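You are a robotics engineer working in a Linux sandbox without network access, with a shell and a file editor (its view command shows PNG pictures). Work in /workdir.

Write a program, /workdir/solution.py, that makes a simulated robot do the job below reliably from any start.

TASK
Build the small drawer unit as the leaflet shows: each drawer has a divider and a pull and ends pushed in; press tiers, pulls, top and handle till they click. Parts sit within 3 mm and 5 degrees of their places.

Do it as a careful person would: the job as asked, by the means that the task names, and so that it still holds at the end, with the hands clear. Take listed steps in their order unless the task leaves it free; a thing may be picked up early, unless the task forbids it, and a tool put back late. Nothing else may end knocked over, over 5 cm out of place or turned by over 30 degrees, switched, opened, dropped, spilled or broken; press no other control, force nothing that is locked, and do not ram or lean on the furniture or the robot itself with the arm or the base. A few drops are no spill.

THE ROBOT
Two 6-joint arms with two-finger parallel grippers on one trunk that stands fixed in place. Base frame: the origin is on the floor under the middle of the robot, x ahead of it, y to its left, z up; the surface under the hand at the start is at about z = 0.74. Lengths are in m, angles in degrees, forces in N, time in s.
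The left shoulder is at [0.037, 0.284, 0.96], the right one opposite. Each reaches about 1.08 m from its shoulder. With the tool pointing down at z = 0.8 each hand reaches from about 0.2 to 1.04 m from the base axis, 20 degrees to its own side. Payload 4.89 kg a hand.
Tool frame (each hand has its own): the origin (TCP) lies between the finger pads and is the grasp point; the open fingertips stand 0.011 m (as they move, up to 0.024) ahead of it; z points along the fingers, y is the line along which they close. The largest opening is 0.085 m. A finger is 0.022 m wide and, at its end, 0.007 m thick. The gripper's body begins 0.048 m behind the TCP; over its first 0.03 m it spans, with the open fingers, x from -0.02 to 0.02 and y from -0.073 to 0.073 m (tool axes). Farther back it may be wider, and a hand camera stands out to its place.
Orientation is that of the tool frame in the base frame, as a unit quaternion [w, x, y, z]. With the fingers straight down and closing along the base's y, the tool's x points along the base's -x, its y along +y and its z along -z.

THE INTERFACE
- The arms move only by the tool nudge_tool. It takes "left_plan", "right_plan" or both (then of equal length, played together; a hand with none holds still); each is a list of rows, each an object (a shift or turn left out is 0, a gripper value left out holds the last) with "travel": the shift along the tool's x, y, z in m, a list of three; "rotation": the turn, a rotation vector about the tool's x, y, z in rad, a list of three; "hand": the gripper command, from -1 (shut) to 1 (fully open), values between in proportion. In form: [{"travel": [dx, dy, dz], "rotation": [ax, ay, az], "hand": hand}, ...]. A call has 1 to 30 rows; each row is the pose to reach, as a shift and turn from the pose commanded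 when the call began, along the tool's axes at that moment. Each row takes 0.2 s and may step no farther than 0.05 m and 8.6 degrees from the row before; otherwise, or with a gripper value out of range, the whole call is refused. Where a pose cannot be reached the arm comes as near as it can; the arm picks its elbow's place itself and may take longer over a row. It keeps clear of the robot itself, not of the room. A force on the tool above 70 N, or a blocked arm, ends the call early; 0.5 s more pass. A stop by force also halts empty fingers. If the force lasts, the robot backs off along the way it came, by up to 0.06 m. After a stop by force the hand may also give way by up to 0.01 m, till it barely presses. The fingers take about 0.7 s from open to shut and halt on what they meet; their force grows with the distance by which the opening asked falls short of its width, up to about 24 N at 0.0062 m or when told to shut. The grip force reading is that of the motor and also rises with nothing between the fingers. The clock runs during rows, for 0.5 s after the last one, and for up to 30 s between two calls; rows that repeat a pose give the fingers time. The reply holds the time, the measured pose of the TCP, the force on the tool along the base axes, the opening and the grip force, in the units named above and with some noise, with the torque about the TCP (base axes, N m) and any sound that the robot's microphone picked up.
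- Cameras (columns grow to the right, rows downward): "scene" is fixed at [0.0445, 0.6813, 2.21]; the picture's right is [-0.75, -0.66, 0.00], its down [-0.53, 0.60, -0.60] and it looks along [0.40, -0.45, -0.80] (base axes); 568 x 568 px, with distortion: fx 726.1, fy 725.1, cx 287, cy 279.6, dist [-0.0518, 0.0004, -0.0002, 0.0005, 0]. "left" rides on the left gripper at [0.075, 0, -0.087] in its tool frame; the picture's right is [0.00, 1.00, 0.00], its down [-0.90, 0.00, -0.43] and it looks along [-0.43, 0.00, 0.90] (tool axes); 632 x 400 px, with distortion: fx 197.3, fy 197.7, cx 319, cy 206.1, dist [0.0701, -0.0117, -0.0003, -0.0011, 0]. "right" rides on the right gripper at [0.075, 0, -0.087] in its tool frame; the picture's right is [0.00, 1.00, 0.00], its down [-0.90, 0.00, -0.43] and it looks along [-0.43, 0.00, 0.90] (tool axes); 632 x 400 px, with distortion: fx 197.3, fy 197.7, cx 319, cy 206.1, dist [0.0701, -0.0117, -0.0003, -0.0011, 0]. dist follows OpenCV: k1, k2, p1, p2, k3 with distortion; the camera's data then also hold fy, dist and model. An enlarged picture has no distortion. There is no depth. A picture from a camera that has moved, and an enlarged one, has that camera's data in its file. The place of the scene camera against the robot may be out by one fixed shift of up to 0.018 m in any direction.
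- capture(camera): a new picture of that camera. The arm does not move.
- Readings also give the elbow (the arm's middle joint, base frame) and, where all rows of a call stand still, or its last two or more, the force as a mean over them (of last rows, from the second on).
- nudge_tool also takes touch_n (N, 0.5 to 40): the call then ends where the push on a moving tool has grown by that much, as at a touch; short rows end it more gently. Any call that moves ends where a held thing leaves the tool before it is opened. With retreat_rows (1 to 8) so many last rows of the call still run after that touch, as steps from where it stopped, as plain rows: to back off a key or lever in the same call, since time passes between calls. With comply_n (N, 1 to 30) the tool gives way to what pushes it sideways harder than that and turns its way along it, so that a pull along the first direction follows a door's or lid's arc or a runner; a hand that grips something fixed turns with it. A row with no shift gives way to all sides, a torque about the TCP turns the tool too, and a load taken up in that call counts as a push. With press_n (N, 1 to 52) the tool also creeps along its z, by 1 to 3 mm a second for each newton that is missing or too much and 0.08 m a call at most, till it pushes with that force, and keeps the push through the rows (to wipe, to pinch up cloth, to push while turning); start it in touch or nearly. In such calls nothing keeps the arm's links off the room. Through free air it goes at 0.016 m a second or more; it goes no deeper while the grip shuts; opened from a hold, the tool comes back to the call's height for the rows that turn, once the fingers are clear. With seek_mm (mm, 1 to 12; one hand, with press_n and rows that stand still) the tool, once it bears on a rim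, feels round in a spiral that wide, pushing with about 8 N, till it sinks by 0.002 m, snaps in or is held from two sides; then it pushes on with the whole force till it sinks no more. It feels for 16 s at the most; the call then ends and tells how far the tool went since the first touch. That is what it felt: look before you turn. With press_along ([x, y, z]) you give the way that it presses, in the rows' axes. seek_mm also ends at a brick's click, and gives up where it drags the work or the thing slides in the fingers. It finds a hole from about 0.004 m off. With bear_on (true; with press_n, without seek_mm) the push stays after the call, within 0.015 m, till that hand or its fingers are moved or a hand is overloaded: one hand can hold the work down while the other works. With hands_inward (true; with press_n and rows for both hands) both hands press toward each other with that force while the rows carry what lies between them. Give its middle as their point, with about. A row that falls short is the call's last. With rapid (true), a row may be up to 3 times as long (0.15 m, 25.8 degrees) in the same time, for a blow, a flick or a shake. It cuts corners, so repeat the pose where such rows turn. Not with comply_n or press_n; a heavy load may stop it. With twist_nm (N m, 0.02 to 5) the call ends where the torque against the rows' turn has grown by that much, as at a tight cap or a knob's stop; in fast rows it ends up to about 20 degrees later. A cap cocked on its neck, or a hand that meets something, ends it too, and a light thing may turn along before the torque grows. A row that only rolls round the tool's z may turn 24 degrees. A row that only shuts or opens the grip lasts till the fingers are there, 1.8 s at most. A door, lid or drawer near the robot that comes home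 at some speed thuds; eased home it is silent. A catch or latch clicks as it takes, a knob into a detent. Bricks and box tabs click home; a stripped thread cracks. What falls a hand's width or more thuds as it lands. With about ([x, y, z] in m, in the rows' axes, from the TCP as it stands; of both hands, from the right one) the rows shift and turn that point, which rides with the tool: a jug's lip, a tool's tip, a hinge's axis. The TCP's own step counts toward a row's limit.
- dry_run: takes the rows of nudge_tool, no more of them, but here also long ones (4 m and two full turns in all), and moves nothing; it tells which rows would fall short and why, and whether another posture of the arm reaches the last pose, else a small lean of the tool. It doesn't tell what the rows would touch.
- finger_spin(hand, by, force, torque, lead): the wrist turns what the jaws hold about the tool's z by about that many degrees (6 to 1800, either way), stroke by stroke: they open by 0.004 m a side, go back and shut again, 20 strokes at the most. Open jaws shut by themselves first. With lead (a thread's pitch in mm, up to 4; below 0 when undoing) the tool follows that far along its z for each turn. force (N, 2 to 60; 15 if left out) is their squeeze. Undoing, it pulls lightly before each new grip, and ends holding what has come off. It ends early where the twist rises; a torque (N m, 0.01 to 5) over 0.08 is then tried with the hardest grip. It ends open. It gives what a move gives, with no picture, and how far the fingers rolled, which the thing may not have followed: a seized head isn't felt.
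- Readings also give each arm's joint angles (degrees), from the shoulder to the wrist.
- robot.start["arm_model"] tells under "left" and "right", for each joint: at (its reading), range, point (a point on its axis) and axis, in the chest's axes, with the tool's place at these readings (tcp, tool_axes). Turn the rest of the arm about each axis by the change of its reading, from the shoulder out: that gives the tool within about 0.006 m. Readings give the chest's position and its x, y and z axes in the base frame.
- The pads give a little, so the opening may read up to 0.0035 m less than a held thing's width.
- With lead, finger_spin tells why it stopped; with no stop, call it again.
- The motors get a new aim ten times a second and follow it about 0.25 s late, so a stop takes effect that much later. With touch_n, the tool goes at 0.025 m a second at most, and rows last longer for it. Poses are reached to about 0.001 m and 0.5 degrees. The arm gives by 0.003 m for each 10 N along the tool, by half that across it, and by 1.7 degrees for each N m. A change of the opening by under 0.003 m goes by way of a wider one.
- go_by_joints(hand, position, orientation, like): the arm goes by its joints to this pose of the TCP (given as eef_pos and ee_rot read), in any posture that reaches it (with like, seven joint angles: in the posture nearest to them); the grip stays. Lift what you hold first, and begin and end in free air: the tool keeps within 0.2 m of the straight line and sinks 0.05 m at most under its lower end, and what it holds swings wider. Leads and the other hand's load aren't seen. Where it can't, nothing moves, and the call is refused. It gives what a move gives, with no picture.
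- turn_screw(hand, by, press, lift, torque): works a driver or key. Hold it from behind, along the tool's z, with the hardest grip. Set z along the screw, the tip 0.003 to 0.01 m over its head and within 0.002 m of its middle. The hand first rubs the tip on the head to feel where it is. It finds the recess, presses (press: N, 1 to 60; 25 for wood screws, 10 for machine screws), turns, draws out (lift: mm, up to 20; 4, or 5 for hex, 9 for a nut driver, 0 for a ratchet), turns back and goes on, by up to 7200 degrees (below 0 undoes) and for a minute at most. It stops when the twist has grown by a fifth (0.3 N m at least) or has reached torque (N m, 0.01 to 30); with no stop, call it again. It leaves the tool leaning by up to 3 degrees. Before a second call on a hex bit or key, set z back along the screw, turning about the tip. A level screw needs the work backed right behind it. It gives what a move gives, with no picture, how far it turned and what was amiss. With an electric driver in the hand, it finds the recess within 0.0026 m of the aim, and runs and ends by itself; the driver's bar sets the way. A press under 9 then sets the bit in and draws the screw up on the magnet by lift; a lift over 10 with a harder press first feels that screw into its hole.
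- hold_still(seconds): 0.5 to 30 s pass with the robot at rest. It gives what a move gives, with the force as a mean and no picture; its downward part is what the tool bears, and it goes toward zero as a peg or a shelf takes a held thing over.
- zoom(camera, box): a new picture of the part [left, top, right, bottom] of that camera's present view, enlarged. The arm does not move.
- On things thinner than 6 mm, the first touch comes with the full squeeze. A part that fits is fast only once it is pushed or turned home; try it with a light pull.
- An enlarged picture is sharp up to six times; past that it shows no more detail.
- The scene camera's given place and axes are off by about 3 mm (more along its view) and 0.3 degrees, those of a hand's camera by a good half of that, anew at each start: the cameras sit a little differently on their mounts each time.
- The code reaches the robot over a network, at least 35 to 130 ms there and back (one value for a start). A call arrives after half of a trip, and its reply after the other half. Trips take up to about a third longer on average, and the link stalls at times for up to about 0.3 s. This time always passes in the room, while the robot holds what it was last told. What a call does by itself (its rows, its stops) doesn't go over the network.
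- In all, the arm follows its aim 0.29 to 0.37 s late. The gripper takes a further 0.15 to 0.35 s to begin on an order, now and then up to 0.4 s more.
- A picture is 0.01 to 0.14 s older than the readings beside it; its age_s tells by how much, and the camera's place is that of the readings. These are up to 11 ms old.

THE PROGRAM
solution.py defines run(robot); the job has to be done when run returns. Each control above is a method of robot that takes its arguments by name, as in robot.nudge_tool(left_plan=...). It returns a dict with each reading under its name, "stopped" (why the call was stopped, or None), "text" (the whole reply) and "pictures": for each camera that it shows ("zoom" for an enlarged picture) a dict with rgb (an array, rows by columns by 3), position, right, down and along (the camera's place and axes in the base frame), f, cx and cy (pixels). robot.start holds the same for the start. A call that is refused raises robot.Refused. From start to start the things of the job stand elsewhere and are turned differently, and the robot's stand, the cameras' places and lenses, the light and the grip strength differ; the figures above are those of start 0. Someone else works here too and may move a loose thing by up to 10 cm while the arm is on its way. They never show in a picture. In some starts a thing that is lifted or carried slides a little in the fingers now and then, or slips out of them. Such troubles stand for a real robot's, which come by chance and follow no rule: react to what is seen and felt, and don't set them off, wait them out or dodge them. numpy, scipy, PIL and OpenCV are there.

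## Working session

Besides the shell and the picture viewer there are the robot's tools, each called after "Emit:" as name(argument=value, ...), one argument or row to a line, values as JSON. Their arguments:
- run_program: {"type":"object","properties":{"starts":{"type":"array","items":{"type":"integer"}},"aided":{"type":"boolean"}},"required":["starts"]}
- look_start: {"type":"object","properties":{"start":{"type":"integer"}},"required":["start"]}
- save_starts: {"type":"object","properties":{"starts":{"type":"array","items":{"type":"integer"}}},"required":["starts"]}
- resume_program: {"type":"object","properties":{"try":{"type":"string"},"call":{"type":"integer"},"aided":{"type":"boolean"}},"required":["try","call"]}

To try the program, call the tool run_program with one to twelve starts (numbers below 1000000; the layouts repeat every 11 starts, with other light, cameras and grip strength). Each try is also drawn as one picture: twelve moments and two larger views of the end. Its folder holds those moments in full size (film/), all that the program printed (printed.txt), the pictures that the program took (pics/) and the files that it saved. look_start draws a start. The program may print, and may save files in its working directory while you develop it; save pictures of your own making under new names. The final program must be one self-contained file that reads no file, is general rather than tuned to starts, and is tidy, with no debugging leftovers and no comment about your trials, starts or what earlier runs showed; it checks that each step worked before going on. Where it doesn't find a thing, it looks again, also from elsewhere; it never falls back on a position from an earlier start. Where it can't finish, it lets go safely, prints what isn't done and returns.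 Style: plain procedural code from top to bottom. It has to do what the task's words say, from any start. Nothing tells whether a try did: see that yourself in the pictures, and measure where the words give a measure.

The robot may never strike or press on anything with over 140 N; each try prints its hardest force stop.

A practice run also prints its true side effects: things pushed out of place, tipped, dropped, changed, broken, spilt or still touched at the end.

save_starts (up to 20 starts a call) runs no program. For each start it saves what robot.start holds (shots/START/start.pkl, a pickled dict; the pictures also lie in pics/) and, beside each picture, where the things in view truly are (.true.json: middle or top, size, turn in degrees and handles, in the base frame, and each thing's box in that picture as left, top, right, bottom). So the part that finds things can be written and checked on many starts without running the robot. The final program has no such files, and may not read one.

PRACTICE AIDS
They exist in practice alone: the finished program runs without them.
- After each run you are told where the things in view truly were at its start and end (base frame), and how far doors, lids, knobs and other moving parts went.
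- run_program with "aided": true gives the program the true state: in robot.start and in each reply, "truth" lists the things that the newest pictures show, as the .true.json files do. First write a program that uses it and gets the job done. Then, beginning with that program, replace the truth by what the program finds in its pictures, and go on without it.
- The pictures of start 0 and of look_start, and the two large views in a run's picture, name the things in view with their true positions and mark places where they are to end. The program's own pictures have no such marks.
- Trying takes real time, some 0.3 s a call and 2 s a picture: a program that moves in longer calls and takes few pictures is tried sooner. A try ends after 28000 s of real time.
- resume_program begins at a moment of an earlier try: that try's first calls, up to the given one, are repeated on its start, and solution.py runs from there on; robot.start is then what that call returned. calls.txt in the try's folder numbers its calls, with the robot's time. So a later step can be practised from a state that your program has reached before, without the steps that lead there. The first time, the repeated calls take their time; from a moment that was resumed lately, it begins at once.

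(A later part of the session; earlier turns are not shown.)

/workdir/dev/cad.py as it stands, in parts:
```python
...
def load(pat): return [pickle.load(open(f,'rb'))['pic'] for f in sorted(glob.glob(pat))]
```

```bash
cd /workdir; ls; ls dev runs tmp; cat dev/p1_base.py
```

```text
dev
pics
runs
shots
solution.py
start0
tmp
dev:
base0.py
cad.py
fit1.py
fit2.py
ortho.py
p1_base.py

runs:
002_start1
003_start1
004_start1
005_start1
006_start1
007_start0
007_start1
007_start10
007_start2
007_start3
007_start4
007_start5
007_start6
007_start7
007_start8
007_start9

tmp:
a.png
b.png
c.png
mont.py
sc0.png
sc1.png
"""Builds the small drawer unit of the leaflet.

The parts are found by matching their edges in the hand cameras' pictures. The
grey tier is set where both arms reach it, and the other parts follow in the
leaflet's order. Poses are 4 x 4 matrices in the base frame; a part's own frame
lies at the middle of its underside, with its front toward -y.
"""
import cv2
import numpy as np
from scipy import ndimage
from scipy.optimize import least_squares
from scipy.spatial.transform import Rotation

MM = 0.001
HANDS = ("left", "right")
SIDE = {"left": 1.0, "right": -1.0}
OTHER = {"left": "right", "right": "left"}
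UP = np.array([0.0, 0.0, 1.0])
DOWN = np.diag([-1.0, 1.0, -1.0])
FULL_OPENING = 0.085
CAMERA_AT = np.array([0.075, 0.0, -0.087])
CAMERA_AXES = np.array([[0, 1, 0], [-0.9026, 0, -0.4305], [-0.4305, 0, 0.9026]]).T

world = {}


# ---------------------------------------------------------------- geometry

def turn(axis, degrees):
    return Rotation.from_rotvec(np.radians(degrees) * np.asarray(axis, float)).as_matrix()


def pose(position=(0, 0, 0), axes=np.eye(3)):
    result = np.eye(4)
    result[:3, :3] = axes
    result[:3, 3] = position
    return result


def upright(x, y, z, yaw):
    return pose((x, y, z), turn(UP, yaw))


def shifted(frame, shift):
    return pose(shift) @ frame


def inverse(frame):
    return pose(-frame[:3, :3].T @ frame[:3, 3], frame[:3, :3].T)


def carry(frame, points):
    return np.asarray(points) @ frame[:3, :3].T + frame[:3, 3]


def screw(step):
    """The pose that a shift and a rotation vector, six numbers in all, lead to."""
    return pose(step[:3], Rotation.from_rotvec(step[3:]).as_matrix())


def unscrew(frame):
    return np.r_[frame[:3, 3], Rotation.from_matrix(frame[:3, :3]).as_rotvec()]


def yaw_of(frame):
    return np.degrees(np.arctan2(frame[1, 0] - frame[0, 1], frame[0, 0] + frame[1, 1]))


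def lean_of(frame):
    return np.degrees(np.arccos(np.clip(frame[2, 2], -1, 1)))


def wrapped(degrees):
    return (degrees + 180) % 360 - 180


def apart(first, second):
    """The distance and the angle in degrees between two poses."""
    step = unscrew(inverse(first) @ second)
    return np.linalg.norm(step[:3]), np.degrees(np.linalg.norm(step[3:]))


def between(first, second, share):
    return first @ screw(share * unscrew(inverse(first) @ second))


def box_distance(points, boxes):
    """The distance of each point from the nearest box, below zero inside one."""
    out = np.maximum(boxes[None, :, 0::2] - points[:, None], points[:, None] - boxes[None, :, 1::2])
    return (np.linalg.norm(np.maximum(out, 0), axis=2) + np.minimum(out.max(2), 0)).min(1)


def box_edges(box):
    edges = []
    for axis in range(3):
        for a in (0, 1):
            for b in (0, 1):
                end = np.zeros((2, 3))
                end[:, axis] = box[2 * axis:2 * axis + 2]
                end[:, (axis + 1) % 3] = box[2 * ((axis + 1) % 3) + a]
                end[:, (axis + 2) % 3] = box[2 * ((axis + 2) % 3) + b]
                edges.append(end)
    return edges


def box_skin(boxes, step):
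    """Points all over the faces of the boxes."""
    points = []
    for box in boxes:
        ticks = [np.linspace(low, high, int((high - low) / step) + 2) for low, high in box.reshape(3, 2)]
        grid = np.stack(np.meshgrid(*ticks, indexing="ij"), -1).reshape(-1, 3)
        points.append(grid[((grid == box[0::2]) | (grid == box[1::2])).any(1)])
    return np.vstack(points)


# ------------------------------------------------------ shapes of the parts

def mirrored(boxes, axis):
    twins = np.array(boxes, float)
    twins[:, [2 * axis, 2 * axis + 1]] = -twins[:, [2 * axis + 1, 2 * axis]]
    return [tuple(box) for box in boxes] + [tuple(box) for box in twins]


def arc(x, y, z, radius, start=0, end=360):
    angles = np.radians(np.arange(start, end + 1, 22.5))
    points = np.c_[x + radius * np.cos(angles), y + radius * np.sin(angles), z + 0 * angles]
    return list(zip(points[:-1], points[1:]))


def make_shape(boxes, cores=(), lines=(), rods=(), step=2.0, keep=None):
    """Edge samples of a part, from measures in mm.

    boxes show their creases, cores only hide things, lines are further edges,
    and rods (x, y, low, high, radius) are upright cylinders with an outline.
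    """
    solid = np.array(list(boxes) + list(cores), float)
    edges = [(edge, 0, True) for box in boxes for edge in box_edges(box)]
    edges += [(np.array(line, float), 0, False) for line in lines]
    edges += [(np.array([(x, y, low), (x, y, high)], float), side * radius, False)
              for x, y, low, high, radius in rods for side in (-1, 1)]
    samples = []
    for (start, end), radius, crease in edges:
        length = np.linalg.norm(end - start)
        count = max(1, round(length / step))
        points = start + (end - start) * ((np.arange(count) + 0.5) / count)[:, None]
        along = (end - start) / length
        if crease:
            u, v = np.roll(along, 1), np.roll(along, 2)
            filled = sum(box_distance(points + 0.02 * (a * u + b * v), solid) < 0 for a in (-1, 1) for b in (-1, 1))
            points = points[filled % 2 == 1]
        samples += [np.r_[point, along, radius] for point in points if keep is None or keep(point)]
    samples = np.unique(np.round(samples, 4), axis=0)
    low, high = solid[:, 0::2].min(0) * MM, solid[:, 1::2].max(0) * MM
    return {"points": samples[:, :3] * MM, "along": samples[:, 3:6], "radius": samples[:, 6] * MM,
            "boxes": solid * MM, "skin": box_skin(solid * MM, 0.011), "low": low, "high": high,
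            "middle": (low + high) / 2, "corners": box_skin(np.c_[low, high].reshape(1, 6), 1.0)}


def make_shapes():
    pegs = [(x, y) for x in (-52, 52) for y in (-59, 59)]
    tier = make_shape(
        [(-46, 46, -65, 62, 0, 3), (-46, 46, 62, 65, 0, 44)]
        + mirrored([(46, 49, -53, 53, 0, 44)] + mirrored([(46, 58, 53, 65, 0, 44)], 1), 0),
        cores=[(x - 2, x + 2, y - 2, y + 2, 44, 50) for x, y in pegs],
        rods=[(x, y, 44, 48, 2.9) for x, y in pegs])
    drawer = make_shape(
        [(-45, 45, -63, 63, 0, 2.4), (-42.6, 42.6, 60.6, 63, 2.4, 36), (-42.6, 42.6, -63, -60.6, 2.4, 26)]
        + mirrored([(42.6, 45, -63, 63, 2.4, 36), (12.3, 42.6, -63, -60.6, 26, 36),
                    (38.6, 42.6, 7.9, 10.3, 2.4, 35), (38.6, 42.6, 13.9, 16.3, 2.4, 35)], 0),
        keep=lambda point: abs(point[2] - 2.4) > 0.1)
    pull = make_shape(
        [(-15.9, 15.9, 9.5, 12, 0, 18), (-11.9, 11.9, 6.1, 9.5, 8, 18), (-15.9, 15.9, 3.6, 6.1, 0, 18)],
        cores=[(-6.3, 6.3, -7, 3.6, 0, 17.7), (-4.4, 4.4, -10.6, -7, 0, 17.7)],
        lines=[line for z in (0, 17.8) for line in
               [((-6.9, 3.6, z), (-6.5, -6.5, z)), ((6.9, 3.6, z), (6.5, -6.5, z)), ((-1, -12, z), (1, -12, z))]
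               + arc(-1, -6.5, z, 5.5, 180, 270) + arc(1, -6.5, z, 5.5, 270, 360)],
        rods=[(x, -6.5, 0.5, 17, 5.5) for x in (-1, 1)], step=0.8)
    divider = make_shape([(-41.8, 41.8, -1.45, 1.45, 0, 30)], step=1.2)
    tray = make_shape(
        [(-46, 46, -62, 62, 0, 3)] + mirrored([(-46, 46, 62, 65, 0, 16)], 1)
        + mirrored([(46, 49, -53, 53, 0, 16)] + mirrored([(46, 58, 53, 65, 0, 16)], 1), 0),
        cores=mirrored([(24, 36, -2.4, 2.4, 3, 13), (27.6, 32.4, -6, 6, 3, 13), (25.5, 34.5, -4.5, 4.5, 3, 13)], 0),
        lines=[line for x in (-30, 30) for radius in (6.55, 2.85) for line in arc(x, 0, 13.2, radius)],
        rods=[(x, 0, 4, 13, 6.5) for x in (-30, 30)])
    handle = make_shape(
        [(-35.7, 35.7, -5.3, 5.3, 33, 40.4)],
        cores=mirrored([(26.3, 33.7, -3.7, 3.7, 9, 33), (28.3, 31.7, -1.7, 1.7, 0, 9)], 0),
        rods=[rod for x in (-30, 30) for rod in ((x, 0, 9.5, 32, 5.5), (x, 0, 2, 9, 2.5))], step=1.2)
    rack = make_shape([(-40, 40, -20, 130, 0, 16)])
    return {"tier": tier, "drawer": drawer, "pull": pull, "divider": divider, "tray": tray,
            "handle": handle, "rack": rack}


SHAPES = make_shapes()


def tip_ahead(opening):
    """How far the fingertips stand ahead of the TCP."""
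    return 0.0243 + 0.057 * (np.cos(np.arcsin(opening / 0.114 - 0.096)) - 1)


def gripper_boxes(opening):
    half, tip = opening / 2 / MM, tip_ahead(opening) / MM
    fingers = [(-8, 8, half, half + 7, tip - 5, tip), (-11, 11, half, half + 7, tip - 38, tip - 5),
               (-8, 8, half + 7, half + 14, tip - 40, tip - 7), (-14, 14, half, half + 32, tip - 56, tip - 39),
               (-20, 20, half / 2, 48 + half * 0.6, -66, tip - 56)]
    body = [(-20, 20, -73, 73, -100, -66), (-22, 22, -32, 32, -66, -48), (-40, 40, -42, 42, -150, -70),
            (-66, -40, -22, 22, -135, -85), (60, 104, -22, 22, -128, -84)]
    return np.array(mirrored(fingers, 1) + body, float) * MM


# ---------------------------------------------------------------- the arms

def measure_arm(model, chest):
    """Link lengths of an arm, from the robot's own description."""
    point, axis = np.array(model["point"]), np.array(model["axis"])
    normal = axis[1]
    wrist = point[5] + axis[5] * ((point[6] - point[5]) @ axis[5])

    def length(vector):
        return np.linalg.norm(vector - normal * (vector @ normal))

    return {"base": np.r_[point[0, :2], point[1, 2]] + chest, "aside": (wrist - point[0]) @ normal,
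            "upper": length(point[3] - point[1]), "fore": length(point[4] - point[3]),
            "link": length(wrist - point[4]), "hand": np.linalg.norm(wrist - model["tcp"])}


def posture(hand, tool):
    """The reach left over at a tool pose, the wrist's roll in degrees, and the arm's joints."""
    arm = world["arms"][hand]
    wrist = tool[:3, 3] - arm["hand"] * tool[:3, 2]
    out = wrist - arm["base"]
    azimuth = np.arctan2(out[1], out[0]) - np.arcsin(arm["aside"] / max(np.hypot(*out[:2]), 0.2))
    normal = np.array([-np.sin(azimuth), np.cos(azimuth), 0])
    link = np.cross(tool[:3, 2], normal)
    link /= np.linalg.norm(link)
    knuckle = wrist - arm["link"] * link
    span = knuckle - arm["aside"] * normal - arm["base"]
    stretch = np.linalg.norm(span)
    spare = arm["upper"] + arm["fore"] - stretch
    roll = np.degrees(np.arctan2(link @ tool[:3, 1], -link @ tool[:3, 0]))
    forward = min(arm["upper"], (stretch ** 2 + arm["upper"] ** 2 - arm["fore"] ** 2) / (2 * stretch))
    elbow = arm["base"] + (span * forward + np.cross(span, normal) * np.sqrt(arm["upper"] ** 2 - forward ** 2)) / stretch
    return spare, roll, np.array([elbow, arm["base"] + span, knuckle, wrist, wrist + 0.1 * tool[:3, 2]])


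def tool_at(hand):
    w, x, y, z = world["reply"][hand + "_ee_rot"]
    return pose(world["reply"][hand + "_eef_pos"], Rotation.from_quat([x, y, z, w]).as_matrix())


def opening_of(hand):
    return float(np.clip(world["reply"][hand + "_opening"], 0, FULL_OPENING))


def force_on(hand):
    reply = world["reply"]
    return np.array(reply.get(hand + "_mean force", reply[hand + "_force"]))


def note(reply):
    world["reply"] = reply
    if "click" in reply["text"].lower():
        world["clicks"] += 1


def play(paths, opening=None, **options):
    """Takes each hand through its list of poses, one a row. Returns why it stopped early, or None.

    Rows count from the commanded pose, which is not reported: it is kept as the
    hand's aim and drawn toward the readings by as much as it is in doubt.
    """
    count = max(len(path) for path in paths.values())
    paths = {hand: list(path) + [path[-1]] * (count - len(path)) for hand, path in paths.items()}
    done = 0
    while done < count:
        size = 1
        while size < min(30, count - done) and all(
                apart(world["aim"][hand], path[done + size])[1] < 170 for hand, path in paths.items()):
            size += 1
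        plans = {}
        for hand, path in paths.items():
            steps = [unscrew(inverse(world["aim"][hand]) @ tool) for tool in path[done:done + size]]
            plans[hand + "_plan"] = [{"travel": step[:3].tolist(), "rotation": step[3:].tolist()} for step in steps]
            if opening is not None:
                plans[hand + "_plan"][0]["hand"] = float(2 * opening / FULL_OPENING - 1)
        note(world["robot"].nudge_tool(**plans, **options))
        stopped = world["reply"]["stopped"]
        astray = [hand for hand, path in paths.items()
                  if not follow_aim(hand, [world["aim"][hand]] + path[done:done + size], stopped, options)]
        if stopped or astray:
            return stopped or "the arm fell short"
        done += size
    return None


def follow_aim(hand, path, stopped, options):
    """Updates a hand's aim after a call. Returns whether the aim is still known."""
    tool = tool_at(hand)
    aim = path[-1]
    if stopped and "lies on the row's line" in stopped:
        dense = [between(a, b, share) for a, b in zip(path, path[1:]) for share in np.linspace(0, 1, 9)]
        aim = min(dense, key=lambda point: np.linalg.norm(point[:3, 3] - tool[:3, 3]))
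        stopped = None
    distance, angle = apart(aim, tool)
    loaded = np.linalg.norm(force_on(hand)) > 2.5
    if stopped or distance > (0.03 if loaded else 0.007) or angle > 3:
        world["aim"][hand], world["doubt"][hand] = tool, (2 * MM) ** 2
        return False
    last_step = apart(path[-2], path[-1])[0]
    if last_step > 0.3 * MM and not loaded and not options:
        scatter = (0.6 * MM + 0.08 * last_step) ** 2
        trust = world["doubt"][hand] / (world["doubt"][hand] + scatter)
        aim = between(aim, tool, trust)
        world["doubt"][hand] = (1 - trust) * world["doubt"][hand] + (0.03 * MM) ** 2
    world["aim"][hand] = aim
    return True


def straight(start, goal, step=0.04):
    distance, angle = apart(start, goal)
    count = int(max(np.ceil(distance / step), np.ceil(angle / 7.5), 1))
    return [between(start, goal, (k + 1) / count) for k in range(count)]


def go(hand, goal, step=0.04, **options):
    return play({hand: straight(world["aim"][hand], goal, step)}, **options)


def set_fingers(hand, opening):
    return play({hand: [world["aim"][hand]]}, opening=opening)


def tool_axes(yaw, tilt=0.0):
    """Fingers down, turned by yaw and then tipped away from the camera's side by tilt."""
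    return turn(UP, yaw) @ turn((0, -1, 0), tilt) @ DOWN


def viewing_pose(point, yaw, tilt, distance):
    axes = tool_axes(yaw, tilt)
    return pose(point - axes @ (CAMERA_AT + distance * CAMERA_AXES[:, 2]), axes)


def begin(robot):
    world.clear()
    start = robot.start
    world.update(robot=robot, reply=start, clicks=0, table=0.74, parts=[], held=dict.fromkeys(HANDS),
                 rng=np.random.default_rng(0))
    world["arms"] = {hand: measure_arm(start["arm_model"][hand], np.array(start["chest position"])) for hand in HANDS}
    world["aim"] = {hand: tool_at(hand) for hand in HANDS}
    world["doubt"] = dict.fromkeys(HANDS, (0.4 * MM) ** 2)
    world["mount"] = {hand: np.zeros(6) for hand in HANDS}
    world["lens"] = {hand: start["pictures"][hand] for hand in HANDS}


# ---------------------------------------------------------------- pictures

def snap(hand, box):
    """An enlarged picture, with the state of the robot when it was taken."""
    picture = dict(world["robot"].zoom(camera=hand, box=[int(round(side)) for side in box])["pictures"]["zoom"])
    left, _, right = np.linalg.svd(np.array([picture["right"], picture["down"], picture["along"]]).T)
    picture.update(hand=hand, given=pose(picture["position"], left @ right),
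                   grippers=[(tool_at(each), opening_of(each)) for each in HANDS])
    return picture


def survey_pictures():
    """Both hands look down on the table from four places each."""
    pictures = []
    for x, tilt, left_y, right_y in ((0.775, 0, 0.36, -0.16), (0.895, 15, 0.36, -0.16),
                                     (0.895, 15, 0.10, -0.42), (0.775, 0, 0.10, -0.42)):
        goals = {hand: pose((x, y, world["table"] + 0.28), tool_axes(0, tilt))
                 for hand, y in zip(HANDS, (left_y, right_y))}
        play({hand: straight(world["aim"][hand], goals[hand]) for hand in HANDS})
        for hand in HANDS:
            lens = world["lens"][hand]
            pictures.append(snap(hand, (lens["cx"] - 190, 0, lens["cx"] + 190, 240)))
    return pictures
```

```bash
cd /workdir; cat dev/cad.py; diff <(cat dev/p1_base.py) solution.py; cat tmp/mont.py
```

```text
import numpy as np, cv2, pickle, glob
from scipy.spatial.transform import Rotation as Rot
from scipy.ndimage import map_coordinates
from scipy.optimize import least_squares
def rz(a): return Rot.from_euler('z',a,degrees=True).as_matrix()
def box_edges(b):
    x0,x1,y0,y1,z0,z1=b; E=[]
    for z in (z0,z1): E+=[((x0,y0,z),(x1,y0,z)),((x0,y1,z),(x1,y1,z)),((x0,y0,z),(x0,y1,z)),((x1,y0,z),(x1,y1,z))]
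    for x in (x0,x1):
        for y in (y0,y1): E.append(((x,y,z0),(x,y,z1)))
    return E
def circle(cx,cy,z,r,n=16):
    a=np.linspace(0,2*np.pi,n+1); r=r/np.cos(np.pi/n/1.4)
    P=[(cx+r*np.cos(t),cy+r*np.sin(t),z) for t in a]; return list(zip(P[:-1],P[1:]))
def sx(s,a,b): return (min(s*a,s*b),max(s*a,s*b))
def tier(p):
    B=[(-p['xi'],p['xi'],-p['yo'],p['yb'],0,p['fl']),(-p['xi'],p['xi'],p['yb'],p['yo'],0,p['h'])]
    for s in(-1,1):
        B.append((*sx(s,p['xi'],p['xw']),-p['yp'],p['yp'],0,p['h']))
        for t in(-1,1): B.append((*sx(s,p['xi'],p['xo']),*sx(t,p['yp'],p['yo']),0,p['h']))
    return B,[]
def drawer(p):
    B=[(-p['xo'],p['xo'],-p['yo'],p['yo'],0,p['fl']),(-p['xi'],p['xi'],p['yb'],p['yo'],p['fl'],p['h']),(-p['xi'],p['xi'],-p['yo'],-p['yf'],p['fl'],p['nz'])]
    for s in(-1,1):
        B.append((*sx(s,p['xi'],p['xo']),-p['yo'],p['yo'],p['fl'],p['h']))
        B.append((*sx(s,p['nx'],p['xi']),-p['yo'],-p['yf'],p['nz'],p['h']))
        for t in(-1,1): B.append((*sx(s,p['rx'],p['xi']),*(p['ry']+np.array(sx(t,p['g'],p['g2']))),p['fl'],p['rh']))
    return B,[]
def pull(p):
    B=[(-p['xo'],p['xo'],p['y1'],p['y0'],0,p['h']),(-p['xw'],p['xw'],p['y2'],p['y1'],p['wz'],p['h']),(-p['xo'],p['xo'],p['y3'],p['y2'],0,p['h']),(-p['xk'],p['xk'],p['y4'],p['y3'],0,p['hk'])]
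    return B,[]
def tray(p):
    B=[(-p['xi'],p['xi'],-p['yb'],p['yb'],0,p['fl'])];E=[]
    for s in(-1,1):
        B.append((-p['xp'],p['xp'],*sx(s,p['yb'],p['yo']),0,p['h']))
        B.append((*sx(s,p['xi'],p['xw']),-p['yp'],p['yp'],0,p['h']))
        for t in(-1,1): B.append((*sx(s,p['xp'],p['xo']),*sx(t,p['yp'],p['yo']),0,p['h']))
        E+=circle(s*p['bx'],p['by'],p['bh'],p['br'])+circle(s*p['bx'],p['by'],p['bh'],p['bi'])
    return B,E
def rack(p):
    B=[(-p['rx'],p['rx'],p['r0'],p['r1'],0,p['rh'])]
    for k in range(3): B.append((-p['dx'],p['dx'],k*p['pitch']-p['dt'],k*p['pitch']+p['dt'],6,p['dh']))
    B.append((-p['hx'],p['hx'],p['hy']-p['hw'],p['hy']+p['hw'],p['h0'],p['h1']))
    return B,[]
PAR={'tier':dict(xi=46,xw=49,xo=58,yp=53,yo=65,yb=62,fl=3,h=44),
 'drawer':dict(xo=45,xi=42.6,yo=63,yb=60.6,yf=60.6,fl=2,h=36,nx=12.5,nz=24,rx=39,ry=6,g=2,g2=3.5,rh=32),
 'pull':dict(xo=16,xw=12,y0=12,y1=9.6,y2=6.4,y3=4,y4=-12,xk=8,h=18,hk=17.9,wz=6),
 'tray':dict(xi=46,xw=49,xp=46,xo=58,yp=53,yo=65,yb=62,fl=3,h=16,bx=30,by=0,bh=14,br=6.5,bi=3),
 'rack':dict(rx=40,r0=-22,r1=120,rh=14,dx=42,dt=1.3,dh=36,pitch=35,hx=36.5,hy=107,hw=6,h0=39,h1=48)}
FN=dict(tier=tier,drawer=drawer,pull=pull,tray=tray,rack=rack)
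def inside(P,B,eps):
    return ((P[:,None,:]>B[None,:,0::2]+eps)&(P[:,None,:]<B[None,:,1::2]-eps)).all(2).any(1)
def samples(kind,p,spec=None,step=1.0):
    B,E2=FN[kind](p); B=np.array(B,float); E=np.array(sum([box_edges(b) for b in B],[])+E2,float)
    if spec is None:
        idx=[];ts=[]
        for i,(a,b) in enumerate(E):
            n=max(1,int(np.linalg.norm(b-a)/step)); idx+=[i]*n; ts+=list((np.arange(n)+.5)/n)
        idx=np.array(idx);ts=np.array(ts)
        P=E[idx,0]+(E[idx,1]-E[idx,0])*ts[:,None]; D=E[idx,1]-E[idx,0]; D/=np.linalg.norm(D,axis=1)[:,None]
        ax=np.abs(D).argmax(1); u=np.eye(3)[(ax+1)%3]; v=np.eye(3)[(ax+2)%3]
        q=np.array([inside(P+.02*(a*u+b*v),B,0) for a,b in((1,1),(1,-1),(-1,-1),(-1,1))]).sum(0)
        keep=(q==1)|(q==3)|(idx>=12*len(B)); spec=(idx[keep],ts[keep])
    idx,ts=spec; D=E[idx,1]-E[idx,0]
    return E[idx,0]+D*ts[:,None],D/np.linalg.norm(D,axis=1)[:,None],B,spec
def hidden(P,c,B,eps=0.05):
    d=c-P; inv=1/np.where(np.abs(d)<1e-9,1e-9,d)
    t0=(B[None,:,0::2]+eps-P[:,None])*inv[:,None]; t1=(B[None,:,1::2]-eps-P[:,None])*inv[:,None]
    tn=np.minimum(t0,t1).max(2); tf=np.maximum(t0,t1).min(2)
    return ((tn<tf)&(tf>0)&(tn<1)).any(1)
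def camera(pic,cal):
    R=np.array([pic['right'],pic['down'],pic['along']]).T; U,_,V=np.linalg.svd(R); R=U@V
    return R@Rot.from_rotvec(np.radians(cal[3:6])).as_matrix(), np.array(pic['position'])*1000+R@cal[:3]
def proj(P,pic,cal):
    R,c=camera(pic,cal); q=(P-c)@R
    return np.c_[pic['cx']+pic['f']*q[:,0]/q[:,2],pic['cy']+pic['f']*q[:,1]/q[:,2]]
def world(P,pose): return P@rz(pose[2]).T+[pose[0],pose[1],740]
def measure(pic,uv,n,R):
    if 'L' not in pic: pic['L']=cv2.GaussianBlur(np.log(pic['rgb'].astype(np.float32)+12),(0,0),.6)
    s=np.arange(-R-1,R+1.01,.5); t=np.c_[-n[:,1],n[:,0]]; prof=0
    for k in(-1.5,0,1.5):
        X=uv[:,None]+s[None,:,None]*n[:,None]+k*t[:,None]
        prof=prof+cv2.remap(pic['L'],X[...,0].astype(np.float32),X[...,1].astype(np.float32),cv2.INTER_LINEAR,borderMode=cv2.BORDER_REPLICATE)/3
    g=np.linalg.norm(prof[:,2:]-prof[:,:-2],axis=2); s=s[1:-1]
    pk=(g[:,1:-1]>g[:,:-2])&(g[:,1:-1]>=g[:,2:])&(g[:,1:-1]>.04)
    sc=pk*np.sqrt(np.minimum(g[:,1:-1],.3))*np.exp(-(s[1:-1]/R)**2*1.5); j=sc.argmax(1)+1; i=np.arange(len(j))
    a,b,c=g[i,j-1],g[i,j],g[i,j+1]; off=s[j]+.5*np.clip(.5*(a-c)/(a-2*b+c-1e-9),-1,1)
    return off,sc.max(1)>0
def fit(groups,cal,free,Rs,fitcal=True):
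    # groups: list of dict(kind,pose,pics)
    for R in Rs:
        obs=[]
        for g in groups:
            P,D,B,spec=samples(g['kind'],PAR[g['kind']],step=.5 if g['kind']=='pull' else 1.5); g['spec']=spec
            for pic in g['pics']:
                c=camera(pic,cal)[1]; cl=rz(g['pose'][2]).T@(c-[g['pose'][0],g['pose'][1],740])
                vis=~hidden(P,cl,B); uv=proj(world(P,g['pose']),pic,cal); t=proj(world(P+.1*D,g['pose']),pic,cal)-uv
                t/=np.linalg.norm(t,axis=1)[:,None]; n=np.c_[t[:,1],-t[:,0]]; H,W=pic['rgb'].shape[:2]
                vis&=(uv[:,0]>2)&(uv[:,0]<W-3)&(uv[:,1]>2)&(uv[:,1]<H-3)
                off,ok=measure(pic,uv,n,R); ok&=vis; pic['dbg']=(uv,vis,ok,off)
                obs.append((g,pic,ok,(uv+off[:,None]*n)[ok],n[ok]))
        keys=[(k,a) for k in free for a in free[k]]
        x0=np.r_[cal,np.concatenate([g['pose'] for g in groups]),[PAR[k][a] for k,a in keys]]
        def unpack(x):
            for i,g in enumerate(groups): g['pose']=x[6+3*i:9+3*i].copy()
            for (k,a),v in zip(keys,x[6+3*len(groups):]): PAR[k][a]=v
            return x[:6]
        def res(x):
            cal=unpack(x); out=[(x-x0)*.3,(cal-cal0)*(np.r_[1,1,1,8,8,8]*.3 if fitcal else 1000)]
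            for g in groups: g['W']=world(samples(g['kind'],PAR[g['kind']],g['spec'])[0],g['pose'])
            for g,pic,ok,m,n in obs: out.append(((proj(g['W'][ok],pic,cal)-m)*n).sum(1))
            return np.concatenate(out)
        cal0=np.zeros(6) if fitcal else cal.copy()
        s=least_squares(res,x0,loss='cauchy',f_scale=max(.4,R/4),max_nfev=8); cal=unpack(s.x)
        print('R',R,'med',np.round(np.median(np.abs(s.fun)),3),'cal',np.round(cal,2),[np.round(g['pose'],2).tolist() for g in groups])
    for k in free: print(k,{a:round(float(PAR[k][a]),2) for a in PAR[k]})
    return cal
def draw(pic,k=2):
    im=cv2.resize((255*(pic['rgb']/255.)**.7).astype(np.uint8)[...,::-1],None,fx=k,fy=k,interpolation=cv2.INTER_CUBIC); uv,vis,ok,off=pic['dbg']
    for p,o,f in zip(uv[vis],ok[vis],off[vis]):
        cv2.circle(im,tuple(np.round(((p+.5)*k-.5)*4).astype(int)),4,(0,255,0) if o and abs(f)<.8 else (0,0,255),-1,cv2.LINE_AA,2)
    return im
def load(pat): return [pickle.load(open(f,'rb'))['pic'] for f in sorted(glob.glob(pat))]
378a379,385
> import pickle
> def run(robot):
>     begin(robot)
>     print(world['arms'])
>     pics=survey_pictures()
>     for h in HANDS: print(posture(h,tool_at(h)),world['reply'][h+'_joint angles'],world['reply'][h+'_elbow'])
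>     pickle.dump({'pics':pics,'start':robot.start},open('survey.pkl','wb'))
import sys
from PIL import Image
out=sys.argv[1]; n=int(sys.argv[2]); fs=sys.argv[3:]
ims=[Image.open(f).convert('RGB') for f in fs]
w=max(i.width for i in ims); h=max(i.height for i in ims)
W=Image.new('RGB',(w*n,h*((len(ims)+n-1)//n)))
for j,im in enumerate(ims): W.paste(im,(w*(j%n),h*(j//n)))
W.save(out)
```

```bash
cd /workdir; python -c "
import pickle,numpy as np,cv2
d=pickle.load(open('runs/007_start4/survey.pkl','rb'))
for p in d['pics']: print(p['hand'],p['rgb'].shape,p['f'],p['cx'],p['cy'],np.round(p['position'],3),np.round(p['along'],2))
ims=[p['rgb'] for p in d['pics']]
W=np.vstack([np.hstack(ims[i:i+2]) for i in range(0,8,2)])
cv2.imwrite('tmp/a.png',W[...,::-1])
print(d['start']['pictures'].keys())
"; cat shots/4/pics/000_scene.true.json | head -c 1500; ls shots/4/pics
```

```text
left (396, 632, 3) 342.4 315.0 337.1 [0.696 0.364 1.108] [ 0.43 -0.   -0.9 ]
right (396, 632, 3) 342.4 315.0 337.1 [ 0.698 -0.16   1.106] [ 0.43 -0.   -0.9 ]
left (396, 632, 3) 342.4 315.0 337.1 [0.799 0.363 1.085] [ 0.65  0.   -0.76]
right (396, 632, 3) 342.4 315.0 337.1 [ 0.798 -0.158  1.086] [ 0.65 -0.   -0.76]
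left (396, 632, 3) 342.4 315.0 337.1 [0.8   0.101 1.086] [ 0.65  0.   -0.76]
right (396, 632, 3) 342.4 315.0 337.1 [ 0.8   -0.419  1.089] [ 0.65 -0.   -0.76]
left (396, 632, 3) 342.4 315.0 337.1 [0.699 0.102 1.107] [ 0.43  0.   -0.9 ]
right (396, 632, 3) 342.4 315.0 337.1 [ 0.701 -0.419  1.105] [ 0.43 -0.   -0.9 ]
dict_keys(['scene', 'right', 'left'])
{"time_s": 0.0, "things": [{"name": "grey tier", "centre": [0.915, -0.142, 0.765], "size": [0.116, 0.13, 0.05], "yaw": -105.0, "tilt": 0, "foot_top_z": [0.74, 0.79], "box": [330, 266, 411, 339]}, {"name": "frosted drawer", "centre": [0.705, -0.255, 0.758], "size": [0.09, 0.126, 0.036], "yaw": -28.0, "tilt": 0, "foot_top_z": [0.74, 0.776], "box": [209, 317, 295, 404]}, {"name": "drawer divider", "centre": [0.867, 0.235, 0.761], "size": [0.084, 0.003, 0.03], "yaw": -105.0, "tilt": 0, "foot_top_z": [0.746, 0.776], "box": [318, 172, 326, 202]}, {"name": "frosted drawer", "centre": [0.777, -0.422, 0.758], "size": [0.09, 0.126, 0.036], "yaw": -6.0, "tilt": 0, "foot_top_z": [0.74, 0.776], "box": [272, 402, 341, 498]}, {"name": "drawer divider", "centre": [0.901, 0.226, 0.761], "size": [0.084, 0.003, 0.03], "yaw": -105.0, "tilt": 0, "foot_top_z": [0.746, 0.776], "box": [334, 173, 341, 204]}, {"name": "frosted drawer", "centre": [0.916, -0.283, 0.758], "size": [0.09, 0.126, 0.036], "yaw": -86.0, "tilt": 0, "foot_top_z": [0.74, 0.776], "box": [341, 333, 435, 400]}, {"name": "drawer divider", "centre": [0.935, 0.217, 0.761], "size": [0.084, 0.003, 0.03], "yaw": -105.0, "tilt": 0, "foot_top_z": [0.746, 0.776], "box": [349, 174, 356, 206]}, {"name": "purple tier", "centre": [0.698, 0.131, 0.765], "size": [0.116, 0.13, 0.05], "yaw": -22.0, "tilt": 0, "foot_top_z": [0.74, 0.79], "box": [210, 186, 284, 248]}, {"name": "yellow tier", "centre":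 [0.692, -0.075, 0.765], "size": [0.116, 0.13, 0.0000_left.json
000_left.png
000_left.true.json
000_right.json
000_right.png
000_right.true.json
000_scene.json
000_scene.png
000_scene.true.json
```

View /workdir/tmp/a.png

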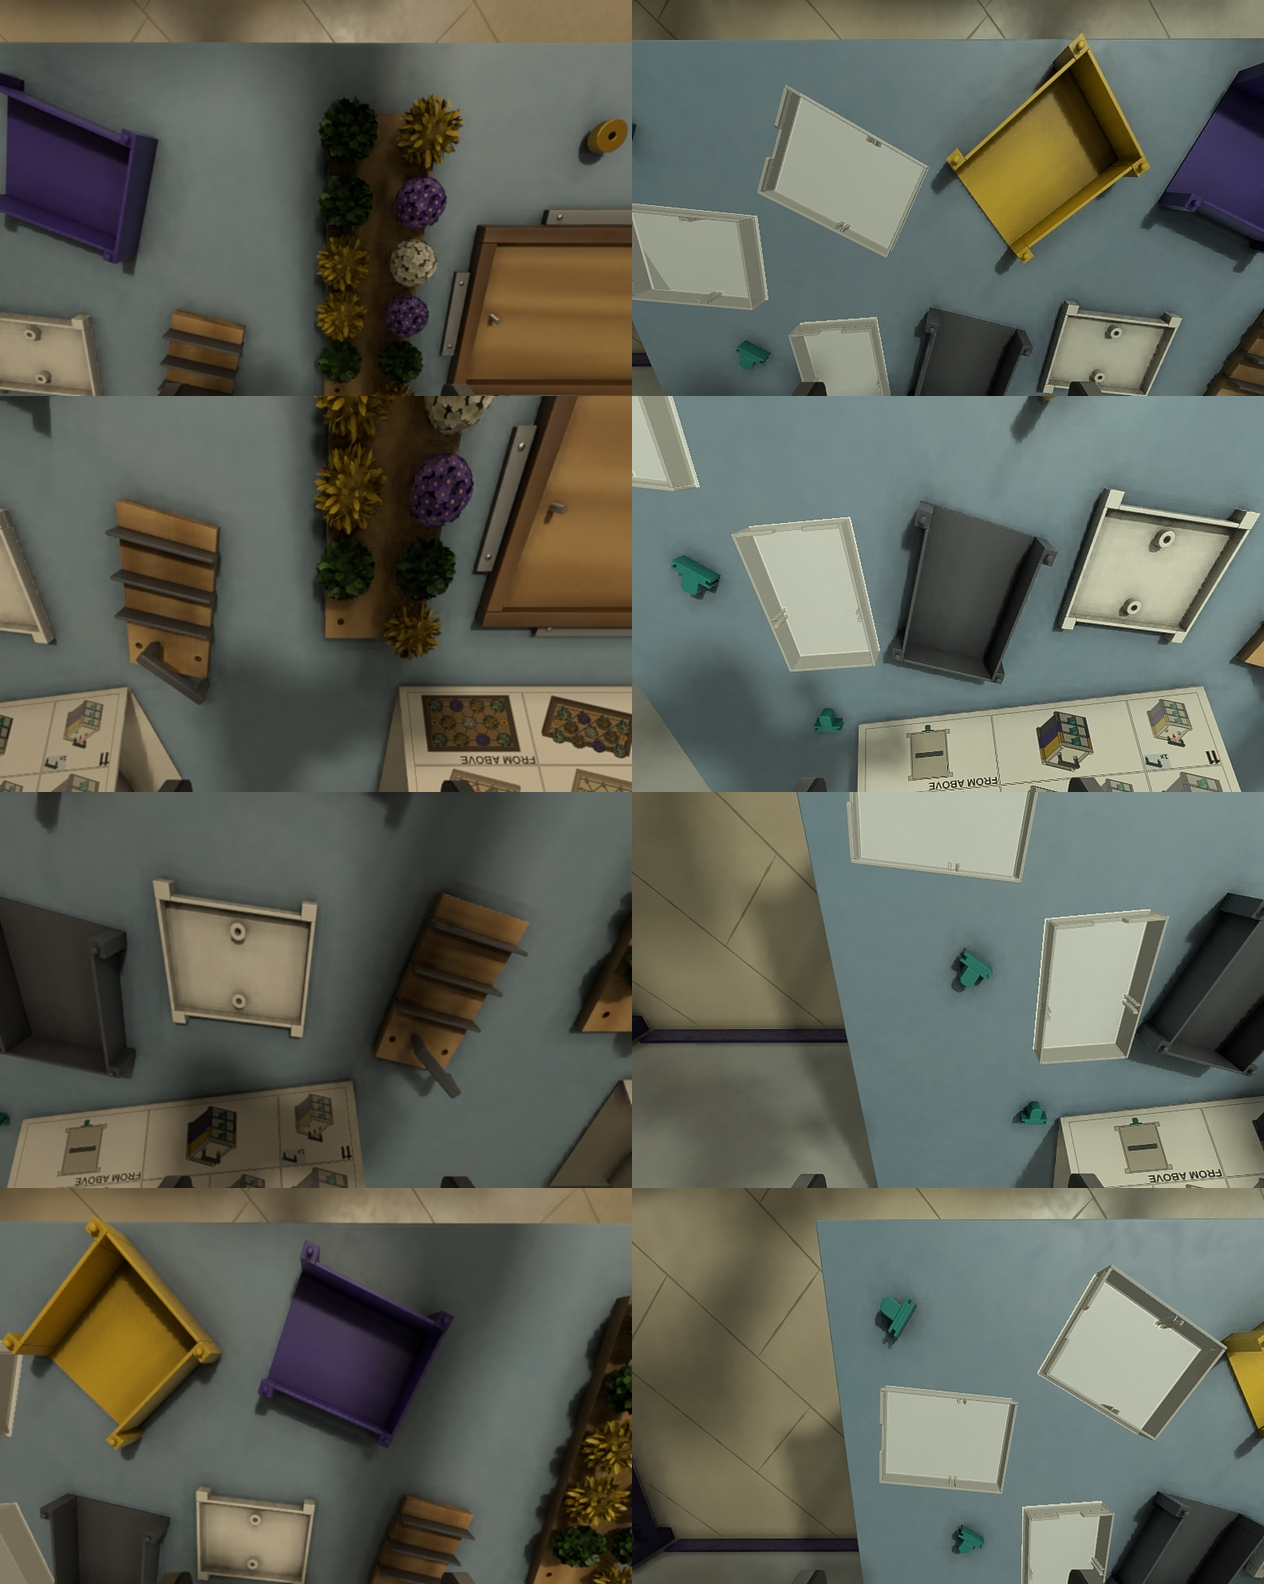

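```bash
cd /workdir; python -c "
import pickle,numpy as np,cv2
ims=[]
for s in range(11):
    d=pickle.load(open(f'runs/007_start{s}/survey.pkl','rb'))
    im=cv2.resize(d['pics'][3]['rgb'],None,fx=.6,fy=.6,interpolation=cv2.INTER_AREA); cv2.putText(im,str(s),(5,20),0,.7,(255,0,0),2); ims.append(im)
ims.append(0*ims[0])
W=np.vstack([np.hstack(ims[i:i+3]) for i in range(0,12,3)])
cv2.imwrite('tmp/a.png',W[...,::-1])
"
```

```text
(no output)
```

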